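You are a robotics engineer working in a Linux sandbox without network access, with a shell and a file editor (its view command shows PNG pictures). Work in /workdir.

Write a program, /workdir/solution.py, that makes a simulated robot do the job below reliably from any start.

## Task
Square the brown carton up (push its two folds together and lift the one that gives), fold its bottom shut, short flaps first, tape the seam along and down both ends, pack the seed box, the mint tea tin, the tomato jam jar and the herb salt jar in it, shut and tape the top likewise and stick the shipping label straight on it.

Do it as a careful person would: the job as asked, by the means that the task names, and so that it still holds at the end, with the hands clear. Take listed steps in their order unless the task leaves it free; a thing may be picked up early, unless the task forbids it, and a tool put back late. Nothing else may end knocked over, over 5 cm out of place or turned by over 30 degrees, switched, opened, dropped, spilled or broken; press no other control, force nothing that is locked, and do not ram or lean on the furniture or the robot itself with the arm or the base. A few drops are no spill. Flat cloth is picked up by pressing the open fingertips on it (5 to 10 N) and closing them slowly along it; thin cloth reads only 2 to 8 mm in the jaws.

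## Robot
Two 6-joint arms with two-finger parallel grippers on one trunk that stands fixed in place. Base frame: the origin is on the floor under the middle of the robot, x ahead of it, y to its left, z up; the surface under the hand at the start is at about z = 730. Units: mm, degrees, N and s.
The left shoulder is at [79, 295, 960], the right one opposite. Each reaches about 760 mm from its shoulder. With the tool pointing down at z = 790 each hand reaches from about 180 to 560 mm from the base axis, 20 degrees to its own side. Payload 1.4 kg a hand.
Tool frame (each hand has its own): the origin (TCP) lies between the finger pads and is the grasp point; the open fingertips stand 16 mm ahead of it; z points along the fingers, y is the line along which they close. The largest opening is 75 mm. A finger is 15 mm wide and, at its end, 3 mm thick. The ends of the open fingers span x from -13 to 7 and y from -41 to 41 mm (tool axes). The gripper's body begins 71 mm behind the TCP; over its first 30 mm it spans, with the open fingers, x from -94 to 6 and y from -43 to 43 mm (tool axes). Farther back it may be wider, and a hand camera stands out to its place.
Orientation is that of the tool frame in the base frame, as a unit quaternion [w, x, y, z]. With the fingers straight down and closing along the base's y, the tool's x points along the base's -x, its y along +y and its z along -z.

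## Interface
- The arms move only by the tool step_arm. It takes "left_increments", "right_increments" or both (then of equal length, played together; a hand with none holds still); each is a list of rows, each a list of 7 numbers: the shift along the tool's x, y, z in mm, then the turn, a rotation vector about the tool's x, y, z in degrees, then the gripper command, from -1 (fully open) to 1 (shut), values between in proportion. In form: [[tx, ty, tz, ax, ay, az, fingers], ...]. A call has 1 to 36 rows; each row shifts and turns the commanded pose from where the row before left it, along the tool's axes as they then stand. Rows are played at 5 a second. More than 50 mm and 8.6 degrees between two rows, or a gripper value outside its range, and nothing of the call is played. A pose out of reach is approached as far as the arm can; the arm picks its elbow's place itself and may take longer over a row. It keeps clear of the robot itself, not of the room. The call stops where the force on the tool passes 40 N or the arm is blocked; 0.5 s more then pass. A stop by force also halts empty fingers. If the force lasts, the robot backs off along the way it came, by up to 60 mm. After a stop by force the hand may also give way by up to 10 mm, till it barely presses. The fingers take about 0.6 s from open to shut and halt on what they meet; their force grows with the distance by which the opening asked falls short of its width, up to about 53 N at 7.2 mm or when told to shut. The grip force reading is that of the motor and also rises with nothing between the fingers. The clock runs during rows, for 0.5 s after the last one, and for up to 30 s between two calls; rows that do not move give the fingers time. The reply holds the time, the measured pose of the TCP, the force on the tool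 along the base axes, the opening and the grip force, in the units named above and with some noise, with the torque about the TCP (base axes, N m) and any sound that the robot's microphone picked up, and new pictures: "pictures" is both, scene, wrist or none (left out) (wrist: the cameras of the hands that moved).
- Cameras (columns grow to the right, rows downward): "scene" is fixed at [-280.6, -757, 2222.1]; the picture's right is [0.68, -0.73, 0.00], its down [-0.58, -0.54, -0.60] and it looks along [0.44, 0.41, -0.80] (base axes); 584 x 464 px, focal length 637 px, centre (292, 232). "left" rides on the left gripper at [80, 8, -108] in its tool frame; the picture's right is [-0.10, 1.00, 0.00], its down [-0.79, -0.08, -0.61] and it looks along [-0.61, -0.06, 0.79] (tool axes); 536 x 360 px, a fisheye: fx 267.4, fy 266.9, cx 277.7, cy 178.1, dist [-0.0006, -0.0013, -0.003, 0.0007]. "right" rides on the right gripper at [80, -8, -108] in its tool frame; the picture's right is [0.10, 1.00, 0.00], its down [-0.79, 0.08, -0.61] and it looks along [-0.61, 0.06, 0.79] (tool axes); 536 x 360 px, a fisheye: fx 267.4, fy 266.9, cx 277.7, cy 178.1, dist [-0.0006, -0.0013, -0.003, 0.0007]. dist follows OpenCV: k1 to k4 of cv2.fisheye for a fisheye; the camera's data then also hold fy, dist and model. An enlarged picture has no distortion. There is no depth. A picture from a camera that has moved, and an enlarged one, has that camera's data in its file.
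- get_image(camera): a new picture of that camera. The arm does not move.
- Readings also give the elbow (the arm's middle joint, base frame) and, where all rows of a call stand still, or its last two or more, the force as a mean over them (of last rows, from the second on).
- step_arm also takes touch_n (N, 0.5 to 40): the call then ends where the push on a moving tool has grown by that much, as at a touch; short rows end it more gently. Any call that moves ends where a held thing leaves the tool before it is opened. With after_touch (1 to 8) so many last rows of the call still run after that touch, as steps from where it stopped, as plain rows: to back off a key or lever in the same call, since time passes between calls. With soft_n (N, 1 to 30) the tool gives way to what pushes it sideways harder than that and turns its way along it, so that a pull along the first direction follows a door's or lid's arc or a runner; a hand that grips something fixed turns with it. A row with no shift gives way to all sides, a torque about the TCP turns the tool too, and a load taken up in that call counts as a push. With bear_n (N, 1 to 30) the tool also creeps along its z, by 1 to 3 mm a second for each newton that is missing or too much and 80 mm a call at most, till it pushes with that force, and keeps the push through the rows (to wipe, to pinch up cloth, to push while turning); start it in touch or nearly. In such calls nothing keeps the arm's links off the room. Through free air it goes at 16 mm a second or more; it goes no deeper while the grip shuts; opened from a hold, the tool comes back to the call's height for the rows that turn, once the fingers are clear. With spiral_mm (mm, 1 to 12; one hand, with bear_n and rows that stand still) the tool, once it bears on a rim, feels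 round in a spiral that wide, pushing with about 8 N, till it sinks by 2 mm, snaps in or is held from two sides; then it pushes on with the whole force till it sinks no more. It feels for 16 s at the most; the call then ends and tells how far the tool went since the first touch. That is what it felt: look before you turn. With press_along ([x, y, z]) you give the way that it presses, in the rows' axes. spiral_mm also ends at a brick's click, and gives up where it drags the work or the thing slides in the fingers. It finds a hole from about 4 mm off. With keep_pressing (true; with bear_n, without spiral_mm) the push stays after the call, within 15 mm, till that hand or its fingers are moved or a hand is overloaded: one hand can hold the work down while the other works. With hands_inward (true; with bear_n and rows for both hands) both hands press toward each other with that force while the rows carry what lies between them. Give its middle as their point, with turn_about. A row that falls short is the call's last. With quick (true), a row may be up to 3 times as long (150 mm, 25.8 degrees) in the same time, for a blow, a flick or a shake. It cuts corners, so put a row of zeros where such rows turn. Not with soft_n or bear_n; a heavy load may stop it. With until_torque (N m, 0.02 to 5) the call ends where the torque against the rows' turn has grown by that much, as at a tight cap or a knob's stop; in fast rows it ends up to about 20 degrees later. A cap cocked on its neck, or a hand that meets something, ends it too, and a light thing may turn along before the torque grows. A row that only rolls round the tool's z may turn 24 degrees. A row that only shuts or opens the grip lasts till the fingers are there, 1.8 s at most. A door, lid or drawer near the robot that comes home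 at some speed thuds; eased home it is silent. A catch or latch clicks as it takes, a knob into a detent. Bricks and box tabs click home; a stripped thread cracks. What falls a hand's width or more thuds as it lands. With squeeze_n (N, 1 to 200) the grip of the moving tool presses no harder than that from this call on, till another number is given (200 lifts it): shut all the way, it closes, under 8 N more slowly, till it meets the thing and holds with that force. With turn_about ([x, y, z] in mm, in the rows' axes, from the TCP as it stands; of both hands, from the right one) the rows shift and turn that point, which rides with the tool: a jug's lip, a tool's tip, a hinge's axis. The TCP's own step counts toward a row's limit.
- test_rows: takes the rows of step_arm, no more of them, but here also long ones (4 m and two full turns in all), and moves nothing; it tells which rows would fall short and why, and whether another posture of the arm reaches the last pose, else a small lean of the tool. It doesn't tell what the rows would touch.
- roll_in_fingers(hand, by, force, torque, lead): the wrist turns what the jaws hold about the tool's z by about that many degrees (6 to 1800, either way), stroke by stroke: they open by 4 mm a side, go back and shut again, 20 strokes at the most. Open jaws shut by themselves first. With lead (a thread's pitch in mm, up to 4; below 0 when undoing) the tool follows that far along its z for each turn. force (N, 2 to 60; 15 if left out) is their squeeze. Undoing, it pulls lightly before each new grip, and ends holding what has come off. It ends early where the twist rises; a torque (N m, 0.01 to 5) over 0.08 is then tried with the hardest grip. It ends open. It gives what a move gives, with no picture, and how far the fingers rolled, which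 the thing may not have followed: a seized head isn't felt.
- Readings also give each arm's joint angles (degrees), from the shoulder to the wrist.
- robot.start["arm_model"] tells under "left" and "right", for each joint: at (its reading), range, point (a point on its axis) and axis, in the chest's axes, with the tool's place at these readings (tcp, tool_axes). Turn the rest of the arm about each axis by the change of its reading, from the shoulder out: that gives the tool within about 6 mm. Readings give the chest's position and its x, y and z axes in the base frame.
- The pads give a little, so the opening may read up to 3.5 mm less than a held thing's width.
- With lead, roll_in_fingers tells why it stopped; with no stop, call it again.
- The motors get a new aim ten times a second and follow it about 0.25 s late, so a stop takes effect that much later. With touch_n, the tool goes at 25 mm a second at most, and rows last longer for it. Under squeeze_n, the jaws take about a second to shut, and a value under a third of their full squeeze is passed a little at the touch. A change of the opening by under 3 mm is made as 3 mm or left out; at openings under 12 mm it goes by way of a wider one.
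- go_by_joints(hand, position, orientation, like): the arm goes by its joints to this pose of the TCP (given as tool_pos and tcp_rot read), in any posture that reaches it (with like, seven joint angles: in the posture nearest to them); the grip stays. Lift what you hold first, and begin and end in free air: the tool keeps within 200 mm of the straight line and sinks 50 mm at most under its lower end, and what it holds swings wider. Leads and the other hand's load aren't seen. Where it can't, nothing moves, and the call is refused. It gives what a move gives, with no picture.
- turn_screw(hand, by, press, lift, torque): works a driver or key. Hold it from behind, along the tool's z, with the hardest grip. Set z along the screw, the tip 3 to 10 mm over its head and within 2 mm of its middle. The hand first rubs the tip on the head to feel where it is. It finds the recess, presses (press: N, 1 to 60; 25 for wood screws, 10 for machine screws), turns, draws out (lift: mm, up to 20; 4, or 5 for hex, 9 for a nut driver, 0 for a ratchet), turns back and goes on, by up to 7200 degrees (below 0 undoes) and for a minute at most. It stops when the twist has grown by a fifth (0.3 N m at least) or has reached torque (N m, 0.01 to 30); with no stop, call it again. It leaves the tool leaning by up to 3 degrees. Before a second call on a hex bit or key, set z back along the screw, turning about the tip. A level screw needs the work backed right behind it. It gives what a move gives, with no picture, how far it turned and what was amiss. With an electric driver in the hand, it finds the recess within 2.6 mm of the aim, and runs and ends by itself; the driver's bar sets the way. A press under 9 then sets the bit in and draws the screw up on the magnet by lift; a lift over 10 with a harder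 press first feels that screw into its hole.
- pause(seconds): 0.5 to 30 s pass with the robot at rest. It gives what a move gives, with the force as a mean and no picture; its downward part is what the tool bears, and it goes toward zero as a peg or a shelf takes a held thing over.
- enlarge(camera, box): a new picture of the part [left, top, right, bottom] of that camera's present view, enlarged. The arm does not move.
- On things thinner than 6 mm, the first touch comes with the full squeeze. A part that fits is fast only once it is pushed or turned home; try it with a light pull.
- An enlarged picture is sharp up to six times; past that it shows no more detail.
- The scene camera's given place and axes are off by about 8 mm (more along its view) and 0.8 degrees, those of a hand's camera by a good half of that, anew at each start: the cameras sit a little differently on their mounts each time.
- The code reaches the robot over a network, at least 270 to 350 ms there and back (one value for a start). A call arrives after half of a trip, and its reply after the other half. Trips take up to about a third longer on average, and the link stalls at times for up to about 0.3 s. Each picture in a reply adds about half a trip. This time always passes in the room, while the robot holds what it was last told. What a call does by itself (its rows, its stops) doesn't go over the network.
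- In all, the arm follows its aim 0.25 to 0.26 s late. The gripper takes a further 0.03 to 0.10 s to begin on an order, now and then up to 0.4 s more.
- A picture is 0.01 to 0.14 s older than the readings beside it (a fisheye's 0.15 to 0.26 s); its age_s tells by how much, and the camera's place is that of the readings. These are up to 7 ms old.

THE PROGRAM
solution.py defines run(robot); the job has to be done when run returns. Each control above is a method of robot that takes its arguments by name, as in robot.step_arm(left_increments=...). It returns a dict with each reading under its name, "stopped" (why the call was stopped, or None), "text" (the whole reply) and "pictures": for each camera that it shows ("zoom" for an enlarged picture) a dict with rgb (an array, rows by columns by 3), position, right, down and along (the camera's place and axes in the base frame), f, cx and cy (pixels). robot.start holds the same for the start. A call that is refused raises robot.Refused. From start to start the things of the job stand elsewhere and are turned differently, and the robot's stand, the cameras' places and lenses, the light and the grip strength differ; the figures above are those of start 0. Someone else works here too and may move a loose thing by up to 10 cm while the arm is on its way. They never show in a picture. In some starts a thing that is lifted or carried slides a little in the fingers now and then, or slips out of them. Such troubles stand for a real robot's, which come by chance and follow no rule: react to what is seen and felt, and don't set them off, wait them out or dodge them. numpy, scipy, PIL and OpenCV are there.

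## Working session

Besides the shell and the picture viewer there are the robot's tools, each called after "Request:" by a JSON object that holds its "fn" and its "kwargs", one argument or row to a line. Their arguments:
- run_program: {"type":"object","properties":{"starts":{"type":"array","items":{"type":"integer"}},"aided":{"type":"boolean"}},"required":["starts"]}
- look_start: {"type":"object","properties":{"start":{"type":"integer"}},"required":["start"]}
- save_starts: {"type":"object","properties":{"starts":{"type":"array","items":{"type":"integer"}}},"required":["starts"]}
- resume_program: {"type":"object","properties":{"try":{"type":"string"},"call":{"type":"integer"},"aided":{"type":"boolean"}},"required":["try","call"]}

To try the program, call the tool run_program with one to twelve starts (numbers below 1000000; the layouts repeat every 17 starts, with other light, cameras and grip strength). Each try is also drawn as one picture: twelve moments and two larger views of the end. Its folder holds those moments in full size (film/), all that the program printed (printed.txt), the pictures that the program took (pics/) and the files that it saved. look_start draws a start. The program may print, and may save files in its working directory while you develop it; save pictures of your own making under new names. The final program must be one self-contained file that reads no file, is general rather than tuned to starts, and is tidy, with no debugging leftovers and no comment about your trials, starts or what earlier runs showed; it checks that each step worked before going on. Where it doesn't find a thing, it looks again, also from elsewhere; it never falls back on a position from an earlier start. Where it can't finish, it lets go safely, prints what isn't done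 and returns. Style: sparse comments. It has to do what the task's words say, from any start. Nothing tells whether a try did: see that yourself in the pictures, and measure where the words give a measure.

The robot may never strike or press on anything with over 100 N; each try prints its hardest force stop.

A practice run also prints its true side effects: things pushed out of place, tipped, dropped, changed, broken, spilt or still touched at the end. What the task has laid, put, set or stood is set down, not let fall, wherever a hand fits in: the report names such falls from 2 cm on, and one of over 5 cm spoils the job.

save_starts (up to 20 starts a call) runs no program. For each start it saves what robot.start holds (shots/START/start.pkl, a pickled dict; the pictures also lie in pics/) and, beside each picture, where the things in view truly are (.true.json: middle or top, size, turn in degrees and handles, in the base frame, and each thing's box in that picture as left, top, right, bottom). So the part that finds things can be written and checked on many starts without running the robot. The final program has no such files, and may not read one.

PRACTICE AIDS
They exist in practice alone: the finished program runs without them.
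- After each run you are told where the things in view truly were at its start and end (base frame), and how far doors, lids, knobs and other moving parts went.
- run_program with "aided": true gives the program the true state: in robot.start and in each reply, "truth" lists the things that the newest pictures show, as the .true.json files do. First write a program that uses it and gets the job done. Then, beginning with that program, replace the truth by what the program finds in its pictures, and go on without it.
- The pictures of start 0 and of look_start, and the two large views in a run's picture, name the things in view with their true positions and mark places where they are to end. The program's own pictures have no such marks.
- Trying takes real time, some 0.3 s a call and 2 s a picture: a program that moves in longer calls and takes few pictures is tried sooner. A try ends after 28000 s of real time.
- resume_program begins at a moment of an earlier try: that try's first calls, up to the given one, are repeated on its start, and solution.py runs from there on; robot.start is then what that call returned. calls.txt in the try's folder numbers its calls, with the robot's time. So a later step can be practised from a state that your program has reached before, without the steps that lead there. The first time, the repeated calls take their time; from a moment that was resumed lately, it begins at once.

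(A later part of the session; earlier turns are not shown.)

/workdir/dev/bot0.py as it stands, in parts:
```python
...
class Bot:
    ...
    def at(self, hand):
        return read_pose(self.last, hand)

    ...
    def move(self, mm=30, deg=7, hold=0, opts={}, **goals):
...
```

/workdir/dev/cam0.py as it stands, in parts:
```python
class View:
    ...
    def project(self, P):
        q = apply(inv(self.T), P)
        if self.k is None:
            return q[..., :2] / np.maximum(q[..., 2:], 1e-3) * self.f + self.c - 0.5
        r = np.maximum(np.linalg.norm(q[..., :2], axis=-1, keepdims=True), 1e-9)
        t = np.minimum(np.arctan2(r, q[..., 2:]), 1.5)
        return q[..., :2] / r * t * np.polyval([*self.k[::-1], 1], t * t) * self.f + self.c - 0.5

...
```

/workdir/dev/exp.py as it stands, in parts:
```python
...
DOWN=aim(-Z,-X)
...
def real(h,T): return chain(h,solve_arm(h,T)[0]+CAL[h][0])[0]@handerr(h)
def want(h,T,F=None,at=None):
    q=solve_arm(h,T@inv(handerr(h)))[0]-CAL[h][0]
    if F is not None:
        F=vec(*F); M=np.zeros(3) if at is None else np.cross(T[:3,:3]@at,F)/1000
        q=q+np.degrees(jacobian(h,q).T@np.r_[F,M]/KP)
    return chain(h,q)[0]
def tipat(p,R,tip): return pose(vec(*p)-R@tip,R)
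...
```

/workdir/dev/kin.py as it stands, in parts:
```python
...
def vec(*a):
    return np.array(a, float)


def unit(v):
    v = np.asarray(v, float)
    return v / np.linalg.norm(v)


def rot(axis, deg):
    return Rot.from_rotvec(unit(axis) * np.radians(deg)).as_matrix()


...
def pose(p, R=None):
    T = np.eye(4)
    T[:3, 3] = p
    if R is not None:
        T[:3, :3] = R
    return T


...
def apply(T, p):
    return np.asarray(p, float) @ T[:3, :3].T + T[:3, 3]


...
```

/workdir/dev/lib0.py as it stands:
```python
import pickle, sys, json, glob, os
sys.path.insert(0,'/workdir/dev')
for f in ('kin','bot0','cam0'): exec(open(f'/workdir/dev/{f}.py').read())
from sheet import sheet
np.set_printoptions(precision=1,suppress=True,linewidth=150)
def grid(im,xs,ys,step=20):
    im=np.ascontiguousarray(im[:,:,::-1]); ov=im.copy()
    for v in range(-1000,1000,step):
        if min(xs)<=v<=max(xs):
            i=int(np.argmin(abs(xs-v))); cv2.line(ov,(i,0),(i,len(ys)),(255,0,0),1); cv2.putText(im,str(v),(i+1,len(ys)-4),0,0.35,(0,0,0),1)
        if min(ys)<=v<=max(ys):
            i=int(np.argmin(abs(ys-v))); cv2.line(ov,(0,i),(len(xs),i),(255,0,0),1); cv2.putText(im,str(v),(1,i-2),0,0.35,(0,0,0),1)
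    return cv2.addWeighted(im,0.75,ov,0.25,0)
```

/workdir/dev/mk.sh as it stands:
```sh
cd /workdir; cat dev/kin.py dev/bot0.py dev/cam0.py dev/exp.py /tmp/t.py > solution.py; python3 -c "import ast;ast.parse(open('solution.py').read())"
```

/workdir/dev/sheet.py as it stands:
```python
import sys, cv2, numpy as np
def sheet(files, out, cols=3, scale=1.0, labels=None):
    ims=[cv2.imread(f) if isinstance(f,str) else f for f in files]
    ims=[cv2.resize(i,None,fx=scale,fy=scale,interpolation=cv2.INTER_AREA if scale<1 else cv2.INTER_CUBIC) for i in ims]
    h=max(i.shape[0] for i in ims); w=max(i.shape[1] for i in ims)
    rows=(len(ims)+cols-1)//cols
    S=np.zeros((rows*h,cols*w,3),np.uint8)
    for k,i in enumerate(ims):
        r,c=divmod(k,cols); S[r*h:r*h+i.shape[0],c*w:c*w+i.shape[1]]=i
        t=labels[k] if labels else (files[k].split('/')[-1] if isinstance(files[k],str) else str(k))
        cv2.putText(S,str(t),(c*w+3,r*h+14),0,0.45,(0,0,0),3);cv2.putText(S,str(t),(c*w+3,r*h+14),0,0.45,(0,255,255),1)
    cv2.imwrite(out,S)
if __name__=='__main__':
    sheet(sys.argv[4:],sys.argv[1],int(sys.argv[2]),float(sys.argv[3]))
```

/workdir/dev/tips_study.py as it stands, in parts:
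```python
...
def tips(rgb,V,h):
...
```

Request:
{"fn": "run_program", "kwargs": {
  "starts": [4],
  "aided": true
}}

```text
start 4: the program ran to its end; ended at 55 s after 36 calls; force stops 0; side effects: parcel right is still touched; parcel left is still touched; picture: runs/017_start4/film.png
truly, at the start (base frame, mm): brown carton middle [410.0, -137.0, 732.0], turned -90.0 degrees; seed box middle [415.0, 60.0, 745.0], turned -82.0 degrees; brown carton inside top [365.0, -137.0, 813.0], turned -90.0 degrees; mint tea tin middle [280.0, 249.0, 762.0], turned 134.0 degrees; tomato jam jar middle [281.0, 71.0, 761.0], turned -89.0 degrees; herb salt jar middle [371.0, 170.0, 759.0], turned 123.0 degrees; shipping label middle [545.0, 128.0, 805.0], turned -90.0 degrees; brown carton left bottom flap middle [323.0, -102.0, 738.0], turned to 0.0 degrees (shut 90.0, open 0.0); brown carton front bottom flap middle [319.0, -137.0, 732.0], turned to 0.0 degrees (shut 90.0, open 0.0); brown carton left wall middle [410.0, -102.0, 738.0], turned to 2.0 degrees (shut 90.0, open 0.0); brown carton back bottom flap middle [319.0, -297.0, 741.0], turned to 0.0 degrees (shut 90.0, open 0.0); brown carton left top flap middle [497.0, -102.0, 738.0], turned to 0.0 degrees (shut 90.0, open 0.0); brown carton back wall middle [410.0, -297.0, 741.0], turned to 178.0 degrees (shut 90.0, open 0.0); brown carton front top flap middle [501.0, -137.0, 732.0], turned to 0.0 degrees (shut 90.0, open 0.0); brown carton right bottom flap middle [323.0, -332.0, 735.0], turned to -0.0 degrees (shut 90.0, open 0.0); brown carton right wall middle [410.0, -332.0, 735.0], turned to 2.0 degrees (shut 90.0, open 0.0)
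truly, at the end (base frame, mm): brown carton middle [411.0, -141.0, 759.0], turned -90.0 degrees; seed box middle [415.0, 60.0, 745.0], turned -82.0 degrees; brown carton inside top [368.0, -122.0, 840.0], turned -90.0 degrees; mint tea tin middle [280.0, 249.0, 762.0], turned 134.0 degrees; tomato jam jar middle [281.0, 71.0, 761.0], turned -89.0 degrees; herb salt jar middle [371.0, 170.0, 759.0], turned 123.0 degrees; shipping label middle [545.0, 128.0, 805.0], turned -90.0 degrees; brown carton right wall middle [411.0, -289.0, 857.0], turned to 51.8 degrees (shut 90.0, open 0.0); brown carton left wall middle [413.0, -61.0, 809.0], turned to 51.8 degrees (shut 90.0, open 0.0); brown carton right top flap middle [498.0, -290.0, 855.0], turned to 0.2 degrees (shut 90.0, open 0.0); brown carton right bottom flap middle [324.0, -288.0, 859.0], turned to 0.1 degrees (shut 90.0, open 0.0); brown carton left bottom flap middle [326.0, -60.0, 811.0], turned to 0.0 degrees (shut 90.0, open 0.0); brown carton back wall middle [413.0, -209.0, 907.0], turned to 128.2 degrees (shut 90.0, open 0.0); brown carton left top flap middle [500.0, -62.0, 807.0], turned to 0.0 degrees (shut 90.0, open 0.0); brown carton back top flap middle [505.0, -210.0, 905.0], turned to 0.0 degrees (shut 90.0, open 0.0); brown carton back bottom flap middle [322.0, -208.0, 909.0], turned to 0.0 degrees (shut 90.0, open 0.0)
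truly, parts that move: brown carton left bottom flap turns from 90 (shut) to 0 (open) degrees: 0 at the start, 0 to 0 on the way, 0 at the end; brown carton front bottom flap turns from 90 (shut) to 0 (open) degrees: 0 at the start, 0 to 0 on the way, 0 at the end; brown carton left wall turns from 90 (shut) to 0 (open) degrees: 2 at the start, 2 to 77.1 on the way, 51.8 at the end; brown carton back bottom flap turns from 90 (shut) to 0 (open) degrees: 0 at the start, 0 to 0 on the way, 0 at the end; brown carton left top flap turns from 90 (shut) to 0 (open) degrees: 0 at the start, 0 to 0 on the way, 0 at the end; brown carton back wall turns from 90 (shut) to 0 (open) degrees: 178 at the start, 102.9 to 178 on the way, 128.2 at the end; brown carton front top flap turns from 90 (shut) to 0 (open) degrees: 0 at the start, 0 to 0 on the way, 0 at the end; brown carton right bottom flap turns from 90 (shut) to 0 (open) degrees: -0 at the start, -0 to 0.1 on the way, 0.1 at the end
 l [102.7   3.2] [4.3 2.9] r [-281.4   -2.2] [-0.1  6.3] w 2.0 [411.0, -144.0, 732.0] -90.0 0
 l [100.4   4.5] [5.6 1.9] r [-278.5   -2.4] [-5.5  8.6] w 2.0 [411.0, -144.0, 732.0] -90.0 0
 l [100.6  43.8] [ 4.2 -1.3] r [-278.5   -2.4] [-6.   8.1] w 2.0 [406.0, -144.0, 760.0] -89.0 6
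20 l [98.2 45.2] [15.1  0.2] r [-276.    -2.1] [-12.2   9.3] w 2.0 [405.0, -145.0, 760.0] -89.0 6
23 l [97.6 45.8] [17.3  0.1] r [-275.3   -2.2] [-15.3   8.5] w 2.0 [405.0, -145.0, 760.0] -89.0 6
26 l [95.3 46.9] [18.5  0.8] r [-274.9   -2.3] [-17.1  11.3] w 12.4 [404.0, -145.0, 752.0] -89.0 10
(12, 0) l [97.9 47.2] [ 8.1 -0.9] r [-276.    -1.8] [-11.5   5.7] w 12.6 [404.0, -145.0, 753.0] -89.0 11
(10, 10) l [98.6 44. ] [11.3  0.6] r [-276.6   20. ] [-9.5 -2.4] w 12.9 [408.0, -145.0, 757.0] -88.0 7
(5, 22) l [104.1  21.7] [10.5 -0.1] r [-269.7   50.8] [-7.5 -1.3] w 12.9 [409.0, -141.0, 750.0] -89.0 1
(0, 32) l [105.6   3.3] [9.7 2.6] r [-262.8   73.3] [-7.2 -0.3] w 12.9 [410.0, -139.0, 745.0] -89.0 6
(0, 45) l [106.5   2.8] [7.9 2.5] r [-235.7  102. ] [-5.8  0.2] w 41.7 [410.0, -141.0, 732.0] -89.0 0
(0, 60) l [107.8   0.8] [3. 5.] r [-203.   127.9] [-4.3  1.3] w 57.2 [410.0, -140.0, 732.0] -89.0 0
(0, 75) l [108.6   0.8] [3.8 6.8] r [-162.2  144.6] [-3.   0.3] w 73.2 [409.0, -140.0, 733.0] -90.0 0
(0, 90) l [109.5   0.8] [4.  4.3] r [-120.   149.7] [-2.9  0.4] w 77.1 [409.0, -138.0, 754.0] -89.0 10
 l [109.4   0.8] [3.5 3.5] r [-149.8  151.2] [ 0.5 -0.5] w 61.5 [409.0, -137.0, 758.0] -90.0 12
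 l [106.3   2.3] [0.5 0.3] r [-178.6  151.4] [ 0.7 -0.9] w 51.8 [411.0, -141.0, 759.0] -90.0 13
```

```bash
cd /workdir
grep -n . runs/017_start4/calls.txt | tail -9 | cut -d: -f2
cat > /tmp/t.py <<'E'
FROM='017_start4'
def main(b):
    C=pose((410,-137,730))
    RL=lambda t: C[:3,:3]@rot(X,-t)@rot(Y,-10)@DOWN
    RR=lambda t: C[:3,:3]@rot(X,t)@rot(Y,-10)@DOWN
    tl,tr=vec(4,-3,16),vec(4,3,16)
    L=lambda y,z,t,F=None: want('left',tipat(apply(C,(0,y,z)),RL(t),tl),F,tl)
    R=lambda y,z,t,F=None: want('right',tipat(apply(C,(0,y,z)),RR(t),tr),F,tr)
    S=lambda tag='': print(tag,*[f"{h[0]} {apply(real(h,b.at(h)),t)[1:]-C[1:3,3]} {vec(*b.last.get(h+'_mean force',b.last[h+'_force']))[1:]}" for h,t in (('left',tl),('right',tr))],end='')
    def TR(): 
        r=b.robot.get_image(camera='scene'); T={t['name']:t for t in r['truth']}; b.w=[T[k]['now'] for k in ('brown carton left wall','brown carton right wall') if k in T][0]; c=T.get('brown carton'); print(' w',b.w,c and (c['centre'],c['yaw'],c['tilt']))
    yh=-118
    def go(a,c,F,u,t):
        A,B=np.radians(a),np.radians(c)
        pl,pr=vec(yh+230*np.cos(A),230*np.sin(A)),vec(yh-160*np.cos(B),160*np.sin(B)); d=unit(pr-pl)
        b.move(left=L(pl[0]-3,pl[1]-3-a/5,u,(0,*d*F)),right=R(pr[0]-5,pr[1]-9,t,(0,*-d*F)),mm=8,deg=3,hold=3);S((a,c));TR()
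    for v in ((0,75,6,25,15),(12,72,6,32,15),(25,70,6,38,15),(30,80,6,42,12),(33,90,6,45,10),(25,85,4,42,10),(15,85,3,42,10),(8,82,2,40,10),(0,82,1,36,10),(0,75,0,36,10),(0,60,0,36,10),(0,45,0,36,10)): go(*v)
E
sh dev/mk.sh
```

```text
28 42.0 s get_image
29 44.5 s step_arm
30 44.8 s get_image
31 47.6 s step_arm
32 48.0 s get_image
33 51.1 s step_arm
34 51.4 s get_image
35 54.6 s step_arm
36 54.9 s get_image
```

Request:
{"fn": "resume_program", "kwargs": {
  "try": "runs/017_start4",
  "call": 29,
  "aided": true
}}

```text
start 4: the program ran to its end; ended at 79 s after 24 calls; force stops 0; side effects: none; picture: runs/018_start4/film.png
truly, at the start (base frame, mm): brown carton middle [410.0, -137.0, 732.0], turned -90.0 degrees; seed box middle [415.0, 60.0, 745.0], turned -82.0 degrees; brown carton inside top [365.0, -137.0, 813.0], turned -90.0 degrees; mint tea tin middle [280.0, 249.0, 762.0], turned 134.0 degrees; tomato jam jar middle [281.0, 71.0, 761.0], turned -89.0 degrees; herb salt jar middle [371.0, 170.0, 759.0], turned 123.0 degrees; shipping label middle [545.0, 128.0, 805.0], turned -90.0 degrees; brown carton left bottom flap middle [323.0, -102.0, 738.0], turned to 0.0 degrees (shut 90.0, open 0.0); brown carton front bottom flap middle [319.0, -137.0, 732.0], turned to 0.0 degrees (shut 90.0, open 0.0); brown carton left wall middle [410.0, -102.0, 738.0], turned to 2.0 degrees (shut 90.0, open 0.0); brown carton back bottom flap middle [319.0, -297.0, 741.0], turned to 0.0 degrees (shut 90.0, open 0.0); brown carton left top flap middle [497.0, -102.0, 738.0], turned to 0.0 degrees (shut 90.0, open 0.0); brown carton back wall middle [410.0, -297.0, 741.0], turned to 178.0 degrees (shut 90.0, open 0.0); brown carton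 front top flap middle [501.0, -137.0, 732.0], turned to 0.0 degrees (shut 90.0, open 0.0); brown carton right bottom flap middle [323.0, -332.0, 735.0], turned to -0.0 degrees (shut 90.0, open 0.0); brown carton right wall middle [410.0, -332.0, 735.0], turned to 2.0 degrees (shut 90.0, open 0.0)
truly, at the end (base frame, mm): brown carton middle [408.0, -149.0, 732.0], turned -90.0 degrees; seed box middle [415.0, 60.0, 745.0], turned -82.0 degrees; brown carton inside top [363.0, -149.0, 813.0], turned -90.0 degrees; mint tea tin middle [280.0, 249.0, 762.0], turned 134.0 degrees; tomato jam jar middle [281.0, 71.0, 761.0], turned -89.0 degrees; herb salt jar middle [371.0, 170.0, 759.0], turned 123.0 degrees; shipping label middle [545.0, 128.0, 805.0], turned -90.0 degrees; brown carton left wall middle [408.0, -57.0, 810.0], turned to 71.9 degrees (shut 90.0, open 0.0); brown carton right wall middle [408.0, -291.0, 809.0], turned to 71.9 degrees (shut 90.0, open 0.0); brown carton left top flap middle [495.0, -57.0, 810.0], turned to 0.0 degrees (shut 90.0, open 0.0); brown carton left bottom flap middle [320.0, -58.0, 810.0], turned to 0.0 degrees (shut 90.0, open 0.0); brown carton right top flap middle [496.0, -290.0, 809.0], turned to 0.2 degrees (shut 90.0, open 0.0); brown carton right bottom flap middle [321.0, -291.0, 809.0], turned to 0.1 degrees (shut 90.0, open 0.0); brown carton front top flap middle [499.0, -149.0, 732.0], turned to 0.0 degrees (shut 90.0, open 0.0); brown carton front bottom flap middle [316.0, -150.0, 732.0], turned to 0.0 degrees (shut 90.0, open 0.0); brown carton back wall middle [408.0, -199.0, 888.0], turned to 108.1 degrees (shut 90.0, open 0.0)
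truly, parts that move: brown carton left bottom flap turns from 90 (shut) to 0 (open) degrees: 0 at the start, 0 to 0 on the way, 0 at the end; brown carton front bottom flap turns from 90 (shut) to 0 (open) degrees: 0 at the start, 0 to 0 on the way, 0 at the end; brown carton left wall turns from 90 (shut) to 0 (open) degrees: 2 at the start, 2 to 128.5 on the way, 71.9 at the end; brown carton back bottom flap turns from 90 (shut) to 0 (open) degrees: 0 at the start, 0 to 0 on the way, 0 at the end; brown carton left top flap turns from 90 (shut) to 0 (open) degrees: 0 at the start, 0 to 0 on the way, 0 at the end; brown carton back wall turns from 90 (shut) to 0 (open) degrees: 178 at the start, 51.5 to 178 on the way, 108.1 at the end; brown carton front top flap turns from 90 (shut) to 0 (open) degrees: 0 at the start, 0 to 0 on the way, 0 at the end; brown carton right bottom flap turns from 90 (shut) to 0 (open) degrees: -0 at the start, -0 to 0.1 on the way, 0.1 at the end
resumed 44.5 44.5
(0, 75) l [102.5   3.2] [4.2 0.8] r [-154.9  146.4] [-2.8  1. ] w 79.4 ([410.0, -146.0, 734.0], -91.0, 1)
(12, 72) l [96.8 44.6] [-0.  -2.6] r [-161.9  145.1] [-1.1  0. ] w 87.7 ([408.0, -150.0, 754.0], -90.0, 11)
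(25, 70) l [80.1 91.8] [ 0.2 -2.3] r [-165.8  143.7] [-0.4 -0.1] w 99.4 ([408.0, -160.0, 777.0], -90.0, 23)
(30, 80) l [ 72.5 107.5] [ 0.1 -1.7] r [-137.8  149.2] [-2.1 -0.3] w 114.2 ([405.0, -164.0, 786.0], -91.0, 27)
(33, 90) l [ 66.5 117.6] [ 0.2 -2. ] r [-109.6  151. ] [-1.7 -0.2] w 128.5 ([405.0, -168.0, 790.0], -90.0, 30)
(25, 85) l [80.9 96.5] [0.3 0.3] r [-126.3  150.7] [-0.5 -0. ] w 116.5 ([405.0, -161.0, 780.0], -90.0, 25)
(15, 85) l [97.5 57.2] [0.3 0.7] r [-129.1  151.1] [-0.1 -0.1] w 104.1 ([408.0, -151.0, 760.0], -90.0, 15)
(8, 82) l [103.2  31.2] [0.3 0.4] r [-139.1  149.9] [0.2 0.8] w 93.6 ([407.0, -149.0, 747.0], -90.0, 8)
(0, 82) l [106.1   0.9] [1.5 1.5] r [-141.3  149.8] [ 0.3 -0. ] w 85.8 ([408.0, -149.0, 732.0], -90.0, 0)
(0, 75) l [107.3   0.1] [0.1 2.4] r [-163.4  146.5] [0.3 0.5] w 77.7 ([408.0, -149.0, 732.0], -90.0, 0)
(0, 60) l [107.3   0.1] [0.5 3.5] r [-204.3  129.9] [0.4 0.1] w 71.9 ([408.0, -149.0, 732.0], -90.0, 0)
(0, 45) l [107.2   0.1] [0.4 3. ] r [-237.2  104.5] [0.7 0.4] w 71.9 ([408.0, -149.0, 732.0], -90.0, 0)
```

```bash
cd /workdir
tail -26 runs/018_start4/calls.txt | head -12
cat >> dev/exp.py <<'E'
def look(b,tag='',cam='scene'):
    r=b.robot.get_image(camera=cam); T={t['name'].replace('brown carton','c').replace(' flap','').replace(' ','_'):t for t in r['truth']}; b.T={**getattr(b,'T',{}),**T}
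    s=''
    for n in ('c_left_wall','c_right_wall'):
        if n in T:
            t=T[n]; b.w=t['now']; s+=f" {n[2]}w={t['now']:.0f} {vec(*t['centre']).astype(int)} ax{np.round(t['axis'],2).tolist()}"; break
    for n,t in sorted(T.items()):
        if 'now' in t and 'wall' not in n and abs(t['now'])>1.5: s+=f" {n[2]}{n.split('_')[2][0]}={t['now']:.0f}"
    print(tag,s); return r
def sh(b,tag,**tips): print(tag,*[f"{h[0]}{apply(real(h,b.at(h)),t).round().astype(int)}F{vec(*b.last.get(h+'_mean force',b.last[h+'_force'])).round().astype(int)}" for h,t in tips.items()],end='')
E
cat > /tmp/t.py <<'E'
FROM='018_start4'
def main(b):
    C=pose((410,-137,730))
    RL=lambda t: C[:3,:3]@rot(X,-t)@rot(Y,-10)@DOWN
    RR=lambda t: C[:3,:3]@rot(X,t)@rot(Y,-10)@DOWN
    tl,tr=vec(4,-3,16),vec(4,3,16)
    L=lambda y,z,t,F=None: want('left',tipat(apply(C,(0,y,z)),RL(t),tl),F,tl)
    R=lambda y,z,t,F=None: want('right',tipat(apply(C,(0,y,z)),RR(t),tr),F,tr)
    yh=-118
    def go(a,c,F,u,t,show=1):
        A,B=np.radians(a),np.radians(c)
        pl,pr=vec(yh+230*np.cos(A),230*np.sin(A)),vec(yh-160*np.cos(B),160*np.sin(B)); d=unit(pr-pl)
        b.move(left=L(pl[0]-3,pl[1]-3-a/5,u,(0,*d*F)),right=R(pr[0]-5,pr[1]-9,t,(0,*-d*F)),mm=8,deg=3,hold=3*show)
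        if show: sh(b,(a,c),left=tl,right=tr);look(b)
    go(35,98,5,50,10);go(36,105,5,52,10)
    for v in ((33,90,4,48,10),(25,85,4,42,10),(15,85,3,42,10),(6,85,2,40,10)): go(*v,0)
    go(0,82,0,36,10);go(0,65,0,36,10)
    b.move(left=L(150,120,36),right=R(-230,200,10));look(b)
E
sh dev/mk.sh
```

```text
28 42.0 s get_image
29 44.5 s step_arm
30 46.6 s step_arm
31 46.9 s get_image
32 49.7 s step_arm
33 50.0 s get_image
34 52.8 s step_arm
35 53.1 s get_image
36 55.4 s step_arm
37 55.8 s get_image
38 58.1 s step_arm
39 58.4 s get_image
```

Request:
{"fn": "resume_program", "kwargs": {
  "try": "runs/018_start4",
  "call": 38,
  "aided": true
}}

```text
start 4: the program ran to its end; ended at 79 s after 14 calls; force stops 0; side effects: none; picture: runs/019_start4/film.png
truly, at the start (base frame, mm): brown carton middle [410.0, -137.0, 732.0], turned -90.0 degrees; seed box middle [415.0, 60.0, 745.0], turned -82.0 degrees; brown carton inside top [365.0, -137.0, 813.0], turned -90.0 degrees; mint tea tin middle [280.0, 249.0, 762.0], turned 134.0 degrees; tomato jam jar middle [281.0, 71.0, 761.0], turned -89.0 degrees; herb salt jar middle [371.0, 170.0, 759.0], turned 123.0 degrees; shipping label middle [545.0, 128.0, 805.0], turned -90.0 degrees; brown carton left bottom flap middle [323.0, -102.0, 738.0], turned to 0.0 degrees (shut 90.0, open 0.0); brown carton front bottom flap middle [319.0, -137.0, 732.0], turned to 0.0 degrees (shut 90.0, open 0.0); brown carton left wall middle [410.0, -102.0, 738.0], turned to 2.0 degrees (shut 90.0, open 0.0); brown carton back bottom flap middle [319.0, -297.0, 741.0], turned to 0.0 degrees (shut 90.0, open 0.0); brown carton left top flap middle [497.0, -102.0, 738.0], turned to 0.0 degrees (shut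 90.0, open 0.0); brown carton back wall middle [410.0, -297.0, 741.0], turned to 178.0 degrees (shut 90.0, open 0.0); brown carton front top flap middle [501.0, -137.0, 732.0], turned to 0.0 degrees (shut 90.0, open 0.0); brown carton right bottom flap middle [323.0, -332.0, 735.0], turned to -0.0 degrees (shut 90.0, open 0.0); brown carton right wall middle [410.0, -332.0, 735.0], turned to 2.0 degrees (shut 90.0, open 0.0)
truly, at the end (base frame, mm): brown carton middle [408.0, -165.0, 732.0], turned -90.0 degrees; seed box middle [415.0, 60.0, 745.0], turned -82.0 degrees; brown carton inside top [364.0, -166.0, 813.0], turned -90.0 degrees; mint tea tin middle [280.0, 249.0, 762.0], turned 134.0 degrees; tomato jam jar middle [281.0, 71.0, 761.0], turned -89.0 degrees; herb salt jar middle [371.0, 170.0, 759.0], turned 123.0 degrees; shipping label middle [545.0, 128.0, 805.0], turned -90.0 degrees; brown carton left wall middle [408.0, -49.0, 814.0], turned to 89.9 degrees (shut 90.0, open 0.0); brown carton left bottom flap middle [320.0, -49.0, 814.0], turned to 0.0 degrees (shut 90.0, open 0.0); brown carton left top flap middle [495.0, -48.0, 814.0], turned to 0.0 degrees (shut 90.0, open 0.0); brown carton right wall middle [409.0, -282.0, 814.0], turned to 89.9 degrees (shut 90.0, open 0.0); brown carton right top flap middle [496.0, -282.0, 813.0], turned to 0.2 degrees (shut 90.0, open 0.0); brown carton right bottom flap middle [321.0, -283.0, 813.0], turned to 0.1 degrees (shut 90.0, open 0.0); brown carton back wall middle [408.0, -165.0, 895.0], turned to 90.1 degrees (shut 90.0, open 0.0); brown carton back bottom flap middle [317.0, -166.0, 895.0], turned to 0.0 degrees (shut 90.0, open 0.0); brown carton back top flap middle [500.0, -165.0, 895.0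], turned to 0.0 degrees (shut 90.0, open 0.0)
truly, parts that move: brown carton left bottom flap turns from 90 (shut) to 0 (open) degrees: 0 at the start, 0 to 0 on the way, 0 at the end; brown carton front bottom flap turns from 90 (shut) to 0 (open) degrees: 0 at the start, 0 to 0 on the way, 0 at the end; brown carton left wall turns from 90 (shut) to 0 (open) degrees: 2 at the start, 2 to 135 on the way, 89.9 at the end; brown carton back bottom flap turns from 90 (shut) to 0 (open) degrees: 0 at the start, 0 to 0 on the way, 0 at the end; brown carton left top flap turns from 90 (shut) to 0 (open) degrees: 0 at the start, 0 to 0 on the way, 0 at the end; brown carton back wall turns from 90 (shut) to 0 (open) degrees: 178 at the start, 45 to 178 on the way, 90.1 at the end; brown carton front top flap turns from 90 (shut) to 0 (open) degrees: 0 at the start, 0 to 0 on the way, 0 at the end; brown carton right bottom flap turns from 90 (shut) to 0 (open) degrees: -0 at the start, -0 to 0.1 on the way, 0.1 at the end
resumed 58.1 58.1
(35, 98) l[407 -71 849]F[ 2  1 -2] r[ 408 -230  881]F[ 1 -2  0]  lw=135 [407 -49 930] ax[-1.0, 0.0, 0.01]
(36, 105) l[405 -66 844]F[ 2  4 -3] r[ 406 -222  877]F[-1 -7  5]  lw=135 [404 -41 924] ax[-1.0, -0.01, 0.0]
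(0, 82) l[411 -30 730]F[-2  2  2] r[ 411 -280  880]F[0 1 0]  lw=91 [408 -47 814] ax[-1.0, 0.0, 0.0]
(0, 65) l[411 -30 730]F[0 1 4] r[ 408 -328  867]F[-2  1  0]  lw=90 [408 -49 814] ax[-1.0, 0.0, 0.0]
  lw=90 [408 -49 814] ax[-1.0, 0.0, 0.0]
```

```bash
cd /workdir
tail -2 runs/019_start4/calls.txt
cat > /tmp/t.py <<'E'
FROM='019_start4'
def main(b):
    RL=lambda p: rot(Y,p)@rot(X,-45)@rot(Y,-20)@DOWN
    RR=lambda p: rot(Y,p)@rot(X,42)@rot(Y,-20)@DOWN
    tl,tr=vec(7,-3,16),vec(7,3,16); tl,tr=vec(-7,-3,16),vec(-7,3,16)
    tl,tr=vec(7,-3,16),vec(7,3,16)
    yl,yr=-47,-284
    def go(x,z,d,F,p=0,**k):
        b.move(left=want('left',tipat((x,yl+d,z),RL(p),tl),(0,-F,0),tl),right=want('right',tipat((x,yr-d,z),RR(p),tr),(0,F,0),tr),**k)
    go(372,900,25,0);go(372,814,20,0,hold=2);go(372,814,0,0,hold=2,mm=5);sh(b,'',left=tl,right=tr)
    go(372,814,0,6,hold=3,mm=4);sh(b,'',left=tl,right=tr);look(b)
    for x,z in ((375,850),(385,885),(400,910),(408,925),(408,945),(408,905),(408,897)):
        go(x,z,0,6,hold=3,mm=8);sh(b,z,left=tl,right=tr);look(b)
    go(408,897,25,0,hold=3,mm=5);look(b)
E
sh dev/mk.sh
```

```text
51 78.8 s step_arm
52 79.1 s get_image
```

Request:
{"fn": "resume_program", "kwargs": {
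  "try": "runs/019_start4",
  "call": 51,
  "aided": true
}}

```text
start 4: the program ran to its end; ended at 109 s after 21 calls; force stops 0; side effects: none; picture: runs/020_start4/film.png
truly, at the start (base frame, mm): brown carton middle [410.0, -137.0, 732.0], turned -90.0 degrees; seed box middle [415.0, 60.0, 745.0], turned -82.0 degrees; brown carton inside top [365.0, -137.0, 813.0], turned -90.0 degrees; mint tea tin middle [280.0, 249.0, 762.0], turned 134.0 degrees; tomato jam jar middle [281.0, 71.0, 761.0], turned -89.0 degrees; herb salt jar middle [371.0, 170.0, 759.0], turned 123.0 degrees; shipping label middle [545.0, 128.0, 805.0], turned -90.0 degrees; brown carton left bottom flap middle [323.0, -102.0, 738.0], turned to 0.0 degrees (shut 90.0, open 0.0); brown carton front bottom flap middle [319.0, -137.0, 732.0], turned to 0.0 degrees (shut 90.0, open 0.0); brown carton left wall middle [410.0, -102.0, 738.0], turned to 2.0 degrees (shut 90.0, open 0.0); brown carton back bottom flap middle [319.0, -297.0, 741.0], turned to 0.0 degrees (shut 90.0, open 0.0); brown carton left top flap middle [497.0, -102.0, 738.0], turned to 0.0 degrees (shut 90.0, open 0.0); brown carton back wall middle [410.0, -297.0, 741.0], turned to 178.0 degrees (shut 90.0, open 0.0); brown carton front top flap middle [501.0, -137.0, 732.0], turned to 0.0 degrees (shut 90.0, open 0.0); brown carton right bottom flap middle [323.0, -332.0, 735.0], turned to -0.0 degrees (shut 90.0, open 0.0); brown carton right wall middle [410.0, -332.0, 735.0], turned to 2.0 degrees (shut 90.0, open 0.0)
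truly, at the end (base frame, mm): brown carton middle [410.0, -128.0, 732.0], turned -86.0 degrees; seed box middle [415.0, 60.0, 745.0], turned -82.0 degrees; mint tea tin middle [280.0, 249.0, 762.0], turned 134.0 degrees; tomato jam jar middle [281.0, 71.0, 761.0], turned -89.0 degrees; herb salt jar middle [371.0, 170.0, 759.0], turned 123.0 degrees; shipping label middle [545.0, 128.0, 805.0], turned -90.0 degrees; brown carton left wall middle [402.0, -27.0, 813.0], turned to 78.7 degrees (shut 90.0, open 0.0); brown carton right wall middle [419.0, -260.0, 812.0], turned to 78.7 degrees (shut 90.0, open 0.0); brown carton left top flap middle [489.0, -21.0, 813.0], turned to 0.0 degrees (shut 90.0, open 0.0); brown carton left bottom flap middle [315.0, -34.0, 813.0], turned to 0.0 degrees (shut 90.0, open 0.0); brown carton right bottom flap middle [332.0, -267.0, 812.0], turned to 0.1 degrees (shut 90.0, open 0.0); brown carton back wall middle [412.0, -159.0, 892.0], turned to 101.3 degrees (shut 90.0, open 0.0); brown carton right top flap middle [506.0, -254.0, 812.0], turned to 0.2 degrees (shut 90.0, open 0.0); brown carton back top flap middle [503.0, -153.0, 892.0], turned to 0.1 degrees (shut 90.0, open 0.0); brown carton back bottom flap middle [321.0, -166.0, 892.0], turned to 0.1 degrees (shut 90.0, open 0.0); brown carton front top flap middle [501.0, -122.0, 732.0], turned to 0.7 degrees (shut 90.0, open 0.0)
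truly, parts that move: brown carton left bottom flap turns from 90 (shut) to 0 (open) degrees: 0 at the start, 0 to 0 on the way, 0 at the end; brown carton front bottom flap turns from 90 (shut) to 0 (open) degrees: 0 at the start, 0 to 0.2 on the way, 0.2 at the end; brown carton left wall turns from 90 (shut) to 0 (open) degrees: 2 at the start, 2 to 135 on the way, 78.7 at the end; brown carton back bottom flap turns from 90 (shut) to 0 (open) degrees: 0 at the start, 0 to 0.1 on the way, 0.1 at the end; brown carton left top flap turns from 90 (shut) to 0 (open) degrees: 0 at the start, 0 to 0 on the way, 0 at the end; brown carton back wall turns from 90 (shut) to 0 (open) degrees: 178 at the start, 45 to 178 on the way, 101.3 at the end; brown carton front top flap turns from 90 (shut) to 0 (open) degrees: 0 at the start, 0 to 0.7 on the way, 0.7 at the end; brown carton right bottom flap turns from 90 (shut) to 0 (open) degrees: -0 at the start, -0 to 0.1 on the way, 0.1 at the end
resumed 78.8 78.8
 l[371 -47 814]F[-2  1  1] r[ 371 -285  812]F[ 2 -2 -1] l[370 -50 816]F[0 4 1] r[ 372 -281  814]F[ 1 -5 -1]  lw=88 [408 -48 814] ax[-1.0, -0.01, 0.0]
850 l[374 -50 851]F[ 0  3 -2] r[ 375 -281  848]F[ 0 -4 -2]  lw=84 [408 -48 838] ax[-0.98, -0.01, 0.2]
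885 l[385 -57 892]F[ 0  0 -2] r[ 383 -277  886]F[ 0 -1 -2]  lw=70 [399 -47 813] ax[-1.0, -0.08, 0.0]
910 l[399 -57 917]F[ 0  0 -2] r[ 398 -274  915]F[-1  0 -1]  lw=79 [402 -27 813] ax[-1.0, -0.07, 0.0]
925 l[407 -57 931]F[ 0  0 -2] r[ 406 -274  931]F[-3  1  0]  lw=79 [402 -27 813] ax[-1.0, -0.07, 0.0]
945 l[407 -57 951]F[ 0  0 -2] r[ 406 -274  948]F[ 0  0 -2]  lw=79 [402 -27 813] ax[-1.0, -0.07, 0.0]
905 l[405 -56 914]F[0 0 1] r[ 405 -274  912]F[0 0 1]  lw=79 [402 -27 813] ax[-1.0, -0.07, 0.0]
897 l[405 -56 907]F[0 0 2] r[ 405 -273  903]F[0 0 1]  lw=79 [402 -27 813] ax[-1.0, -0.07, 0.0]
  lw=79 [402 -27 813] ax[-1.0, -0.07, 0.0]
```

```bash
cd /workdir; python3 dev/sheet.py dev/v/a.png 3 0.85 runs/020_start4/pics/0{58,60,62}_scene.png; ls runs/020_start4/pics | tr '\n' ' '; tail -22 runs/020_start4/calls.txt | head -12
```

```text
074_scene.json 074_scene.png 076_scene.json 076_scene.png 078_scene.json 078_scene.png 080_scene.json 080_scene.png 082_scene.json 082_scene.png 084_scene.json 084_scene.png 086_scene.json 086_scene.png 088_scene.json 088_scene.png 090_scene.json 090_scene.png 51 78.8 s step_arm
52 80.6 s step_arm
53 82.4 s step_arm
54 84.5 s step_arm
55 86.7 s step_arm
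56 87.0 s get_image
57 89.6 s step_arm
58 89.9 s get_image
59 92.5 s step_arm
60 92.8 s get_image
61 95.2 s step_arm
62 95.5 s get_image[ WARN:0@0.022] global loadsave.cpp:275 findDecoder imread_('runs/020_start4/pics/058_scene.png'): can't open/read file: check file path/integrity
[ WARN:0@0.022] global loadsave.cpp:275 findDecoder imread_('runs/020_start4/pics/060_scene.png'): can't open/read file: check file path/integrity
[ WARN:0@0.022] global loadsave.cpp:275 findDecoder imread_('runs/020_start4/pics/062_scene.png'): can't open/read file: check file path/integrity
Traceback (most recent call last):
  File "/workdir/dev/sheet.py", line 14, in <module>
    sheet(sys.argv[4:],sys.argv[1],int(sys.argv[2]),float(sys.argv[3]))
    ~~~~~^^^^^^^^^^^^^^^^^^^^^^^^^^^^^^^^^^^^^^^^^^^^^^^^^^^^^^^^^^^^^^
  File "/workdir/dev/sheet.py", line 4, in sheet
    ims=[cv2.resize(i,None,fx=scale,fy=scale,interpolation=cv2.INTER_AREA if scale<1 else cv2.INTER_CUBIC) for i in ims]
         ~~~~~~~~~~^^^^^^^^^^^^^^^^^^^^^^^^^^^^^^^^^^^^^^^^^^^^^^^^^^^^^^^^^^^^^^^^^^^^^^^^^^^^^^^^^^^^^^^
cv2.error: OpenCV(4.12.0) /io/opencv/modules/imgproc/src/resize.cpp:4208: error: (-215:Assertion failed) !ssize.empty() in function 'resize'
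```

```bash
cd /workdir; python3 dev/sheet.py dev/v/a.png 3 0.85 runs/020_start4/pics/0{74,76,78}_scene.png
```

```text
(no output)
```

View /workdir/dev/v/a.png

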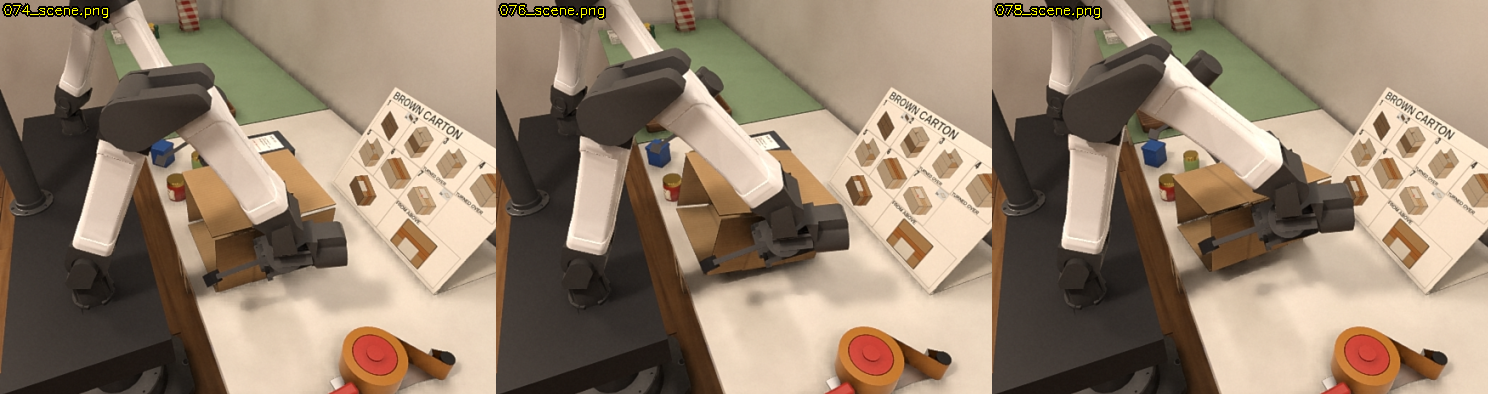

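```bash
cd /workdir; sed -i "s/FROM='019_start4'/FROM='020_start4'/; s/go(372,900,25,0);go(372,814,20,0,hold=2);go(372,814,0,0,hold=2,mm=5);//; s/,0,6,hold/,0,14,hold/g; s/((375,850),/((373,830),(375,850),(380,868),/" /tmp/t.py; sh dev/mk.sh; cat /tmp/t.py | tail -7
```

```text
    def go(x,z,d,F,p=0,**k):
        b.move(left=want('left',tipat((x,yl+d,z),RL(p),tl),(0,-F,0),tl),right=want('right',tipat((x,yr-d,z),RR(p),tr),(0,F,0),tr),**k)
    sh(b,'',left=tl,right=tr)
    go(372,814,0,14,hold=3,mm=4);sh(b,'',left=tl,right=tr);look(b)
    for x,z in ((373,830),(375,850),(380,868),(385,885),(400,910),(408,925),(408,945),(408,905),(408,897)):
        go(x,z,0,14,hold=3,mm=8);sh(b,z,left=tl,right=tr);look(b)
    go(408,897,25,0,hold=3,mm=5);look(b)
```

Request:
{"fn": "resume_program", "kwargs": {
  "try": "runs/020_start4",
  "call": 54,
  "aided": true
}}

```text
start 4: the program ran to its end; ended at 115 s after 22 calls; force stops 0; side effects: none; picture: runs/021_start4/film.png
truly, at the start (base frame, mm): brown carton middle [410.0, -137.0, 732.0], turned -90.0 degrees; seed box middle [415.0, 60.0, 745.0], turned -82.0 degrees; brown carton inside top [365.0, -137.0, 813.0], turned -90.0 degrees; mint tea tin middle [280.0, 249.0, 762.0], turned 134.0 degrees; tomato jam jar middle [281.0, 71.0, 761.0], turned -89.0 degrees; herb salt jar middle [371.0, 170.0, 759.0], turned 123.0 degrees; shipping label middle [545.0, 128.0, 805.0], turned -90.0 degrees; brown carton left bottom flap middle [323.0, -102.0, 738.0], turned to 0.0 degrees (shut 90.0, open 0.0); brown carton front bottom flap middle [319.0, -137.0, 732.0], turned to 0.0 degrees (shut 90.0, open 0.0); brown carton left wall middle [410.0, -102.0, 738.0], turned to 2.0 degrees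 (shut 90.0, open 0.0); brown carton back bottom flap middle [319.0, -297.0, 741.0], turned to 0.0 degrees (shut 90.0, open 0.0); brown carton left top flap middle [497.0, -102.0, 738.0], turned to 0.0 degrees (shut 90.0, open 0.0); brown carton back wall middle [410.0, -297.0, 741.0], turned to 178.0 degrees (shut 90.0, open 0.0); brown carton front top flap middle [501.0, -137.0, 732.0], turned to 0.0 degrees (shut 90.0, open 0.0); brown carton right bottom flap middle [323.0, -332.0, 735.0], turned to -0.0 degrees (shut 90.0, open 0.0); brown carton right wall middle [410.0, -332.0, 735.0], turned to 2.0 degrees (shut 90.0, open 0.0)
truly, at the end (base frame, mm): brown carton middle [406.0, -111.0, 732.0], turned -89.0 degrees; seed box middle [415.0, 60.0, 745.0], turned -82.0 degrees; brown carton inside top [362.0, -112.0, 813.0], turned -89.0 degrees; mint tea tin middle [280.0, 249.0, 762.0], turned 134.0 degrees; tomato jam jar middle [281.0, 71.0, 761.0], turned -89.0 degrees; herb salt jar middle [371.0, 170.0, 759.0], turned 123.0 degrees; shipping label middle [545.0, 128.0, 805.0], turned -90.0 degrees; brown carton left wall middle [405.0, -12.0, 812.0], turned to 77.3 degrees (shut 90.0, open 0.0); brown carton right wall middle [408.0, -245.0, 811.0], turned to 77.3 degrees (shut 90.0, open 0.0); brown carton left bottom flap middle [317.0, -13.0, 812.0], turned to 0.0 degrees (shut 90.0, open 0.0); brown carton left top flap middle [492.0, -10.0, 812.0], turned to 0.0 degrees (shut 90.0, open 0.0); brown carton back wall middle [407.0, -146.0, 892.0], turned to 102.7 degrees (shut 90.0, open 0.0); brown carton right top flap middle [496.0, -244.0, 811.0], turned to 0.2 degrees (shut 90.0, open 0.0); brown carton right bottom flap middle [321.0, -246.0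, 811.0], turned to 1.1 degrees (shut 90.0, open 0.0); brown carton back bottom flap middle [315.0, -147.0, 892.0], turned to 0.1 degrees (shut 90.0, open 0.0); brown carton back top flap middle [498.0, -144.0, 892.0], turned to 0.1 degrees (shut 90.0, open 0.0)
truly, parts that move: brown carton left bottom flap turns from 90 (shut) to 0 (open) degrees: 0 at the start, 0 to 0 on the way, 0 at the end; brown carton front bottom flap turns from 90 (shut) to 0 (open) degrees: 0 at the start, 0 to 0 on the way, 0 at the end; brown carton left wall turns from 90 (shut) to 0 (open) degrees: 2 at the start, 2 to 89.9 on the way, 77.3 at the end; brown carton back bottom flap turns from 90 (shut) to 0 (open) degrees: 0 at the start, 0 to 0.1 on the way, 0.1 at the end; brown carton left top flap turns from 90 (shut) to 0 (open) degrees: 0 at the start, 0 to 0 on the way, 0 at the end; brown carton back wall turns from 90 (shut) to 0 (open) degrees: 178 at the start, 90.1 to 178 on the way, 102.7 at the end; brown carton front top flap turns from 90 (shut) to 0 (open) degrees: 0 at the start, 0 to 0 on the way, 0 at the end; brown carton right bottom flap turns from 90 (shut) to 0 (open) degrees: -0 at the start, -0 to 1.3 on the way, 1.1 at the end
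resumed 84.5 84.5
 l[371 -47 814]F[-1  2  1] r[ 371 -286  812]F[ 2 -2 -1] l[370 -58 823]F[-1  9  2] r[ 371 -278  815]F[-1 -9  0]  lw=64 [406 -47 808] ax[-1.0, -0.02, 0.0]
830 l[368 -56 833]F[ 0  8 -3] r[ 371 -274  832]F[ 0 -8 -1]  lw=60 [403 -44 813] ax[-1.0, -0.02, 0.05]
850 l[371 -66 865]F[ 0  2 -2] r[ 367 -264  860]F[ 0 -3 -2]  lw=50 [404 -38 809] ax[-1.0, 0.0, 0.03]
868 l[376 -69 887]F[ 0  1 -2] r[ 373 -262  880]F[ 0 -1 -2]  lw=52 [403 -36 809] ax[-1.0, -0.03, 0.0]
885 l[381 -70 904]F[ 0 -1 -2] r[ 377 -260  899]F[ 0  0 -1]  lw=77 [405 -12 812] ax[-1.0, -0.02, 0.0]
910 l[395 -70 930]F[-1  0 -1] r[ 392 -260  925]F[-1  0 -1]  lw=77 [405 -12 812] ax[-1.0, -0.02, 0.0]
925 l[403 -70 944]F[-1  0 -1] r[ 401 -258  942]F[-2  1 -1]  lw=77 [405 -12 812] ax[-1.0, -0.02, 0.0]
945 l[402 -69 963]F[ 0 -1 -2] r[ 401 -258  961]F[ 0  0 -1]  lw=77 [405 -12 812] ax[-1.0, -0.02, 0.0]
905 l[401 -69 926]F[0 0 1] r[ 400 -258  923]F[0 0 1]  lw=77 [405 -12 812] ax[-1.0, -0.02, 0.0]
897 l[402 -70 918]F[0 0 2] r[ 400 -258  916]F[0 0 1]  lw=77 [405 -12 812] ax[-1.0, -0.02, 0.0]
  lw=77 [405 -12 812] ax[-1.0, -0.02, 0.0]
```

```bash
cd /workdir
cat > /tmp/a.py <<'E'
exec(open('dev/lib0.py').read())
ims=[]
for s in (13,0,15,16):
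    st=pickle.load(open(f'shots/{s}/start.pkl','rb')); V=View(st['pictures']['scene'])
    im=cv2.resize(V.rgb[:,:,::-1],None,fx=1.3,fy=1.3,interpolation=cv2.INTER_CUBIC)
    for z,col in ((800,(0,255,0)),(850,(0,0,255))):
        P=V.project(np.array([(x,y,z) for x,y in((130,-420),(130,420),(-130,420),(-130,-420))],float))*1.3
        cv2.polylines(im,[P.astype(np.int32)],True,col,1)
    ims.append(im); print(s,V.T[:3,3])
sheet(ims,'dev/v/a.png',2)
E
python3 /tmp/a.py
```

```text
13 [ 134.8   12.7 1766.2]
0 [-280.6 -757.  2222.1]
15 [  -15.9 -1237.6  1987.3]
16 [-132.7 -955.6 1709.1]
```

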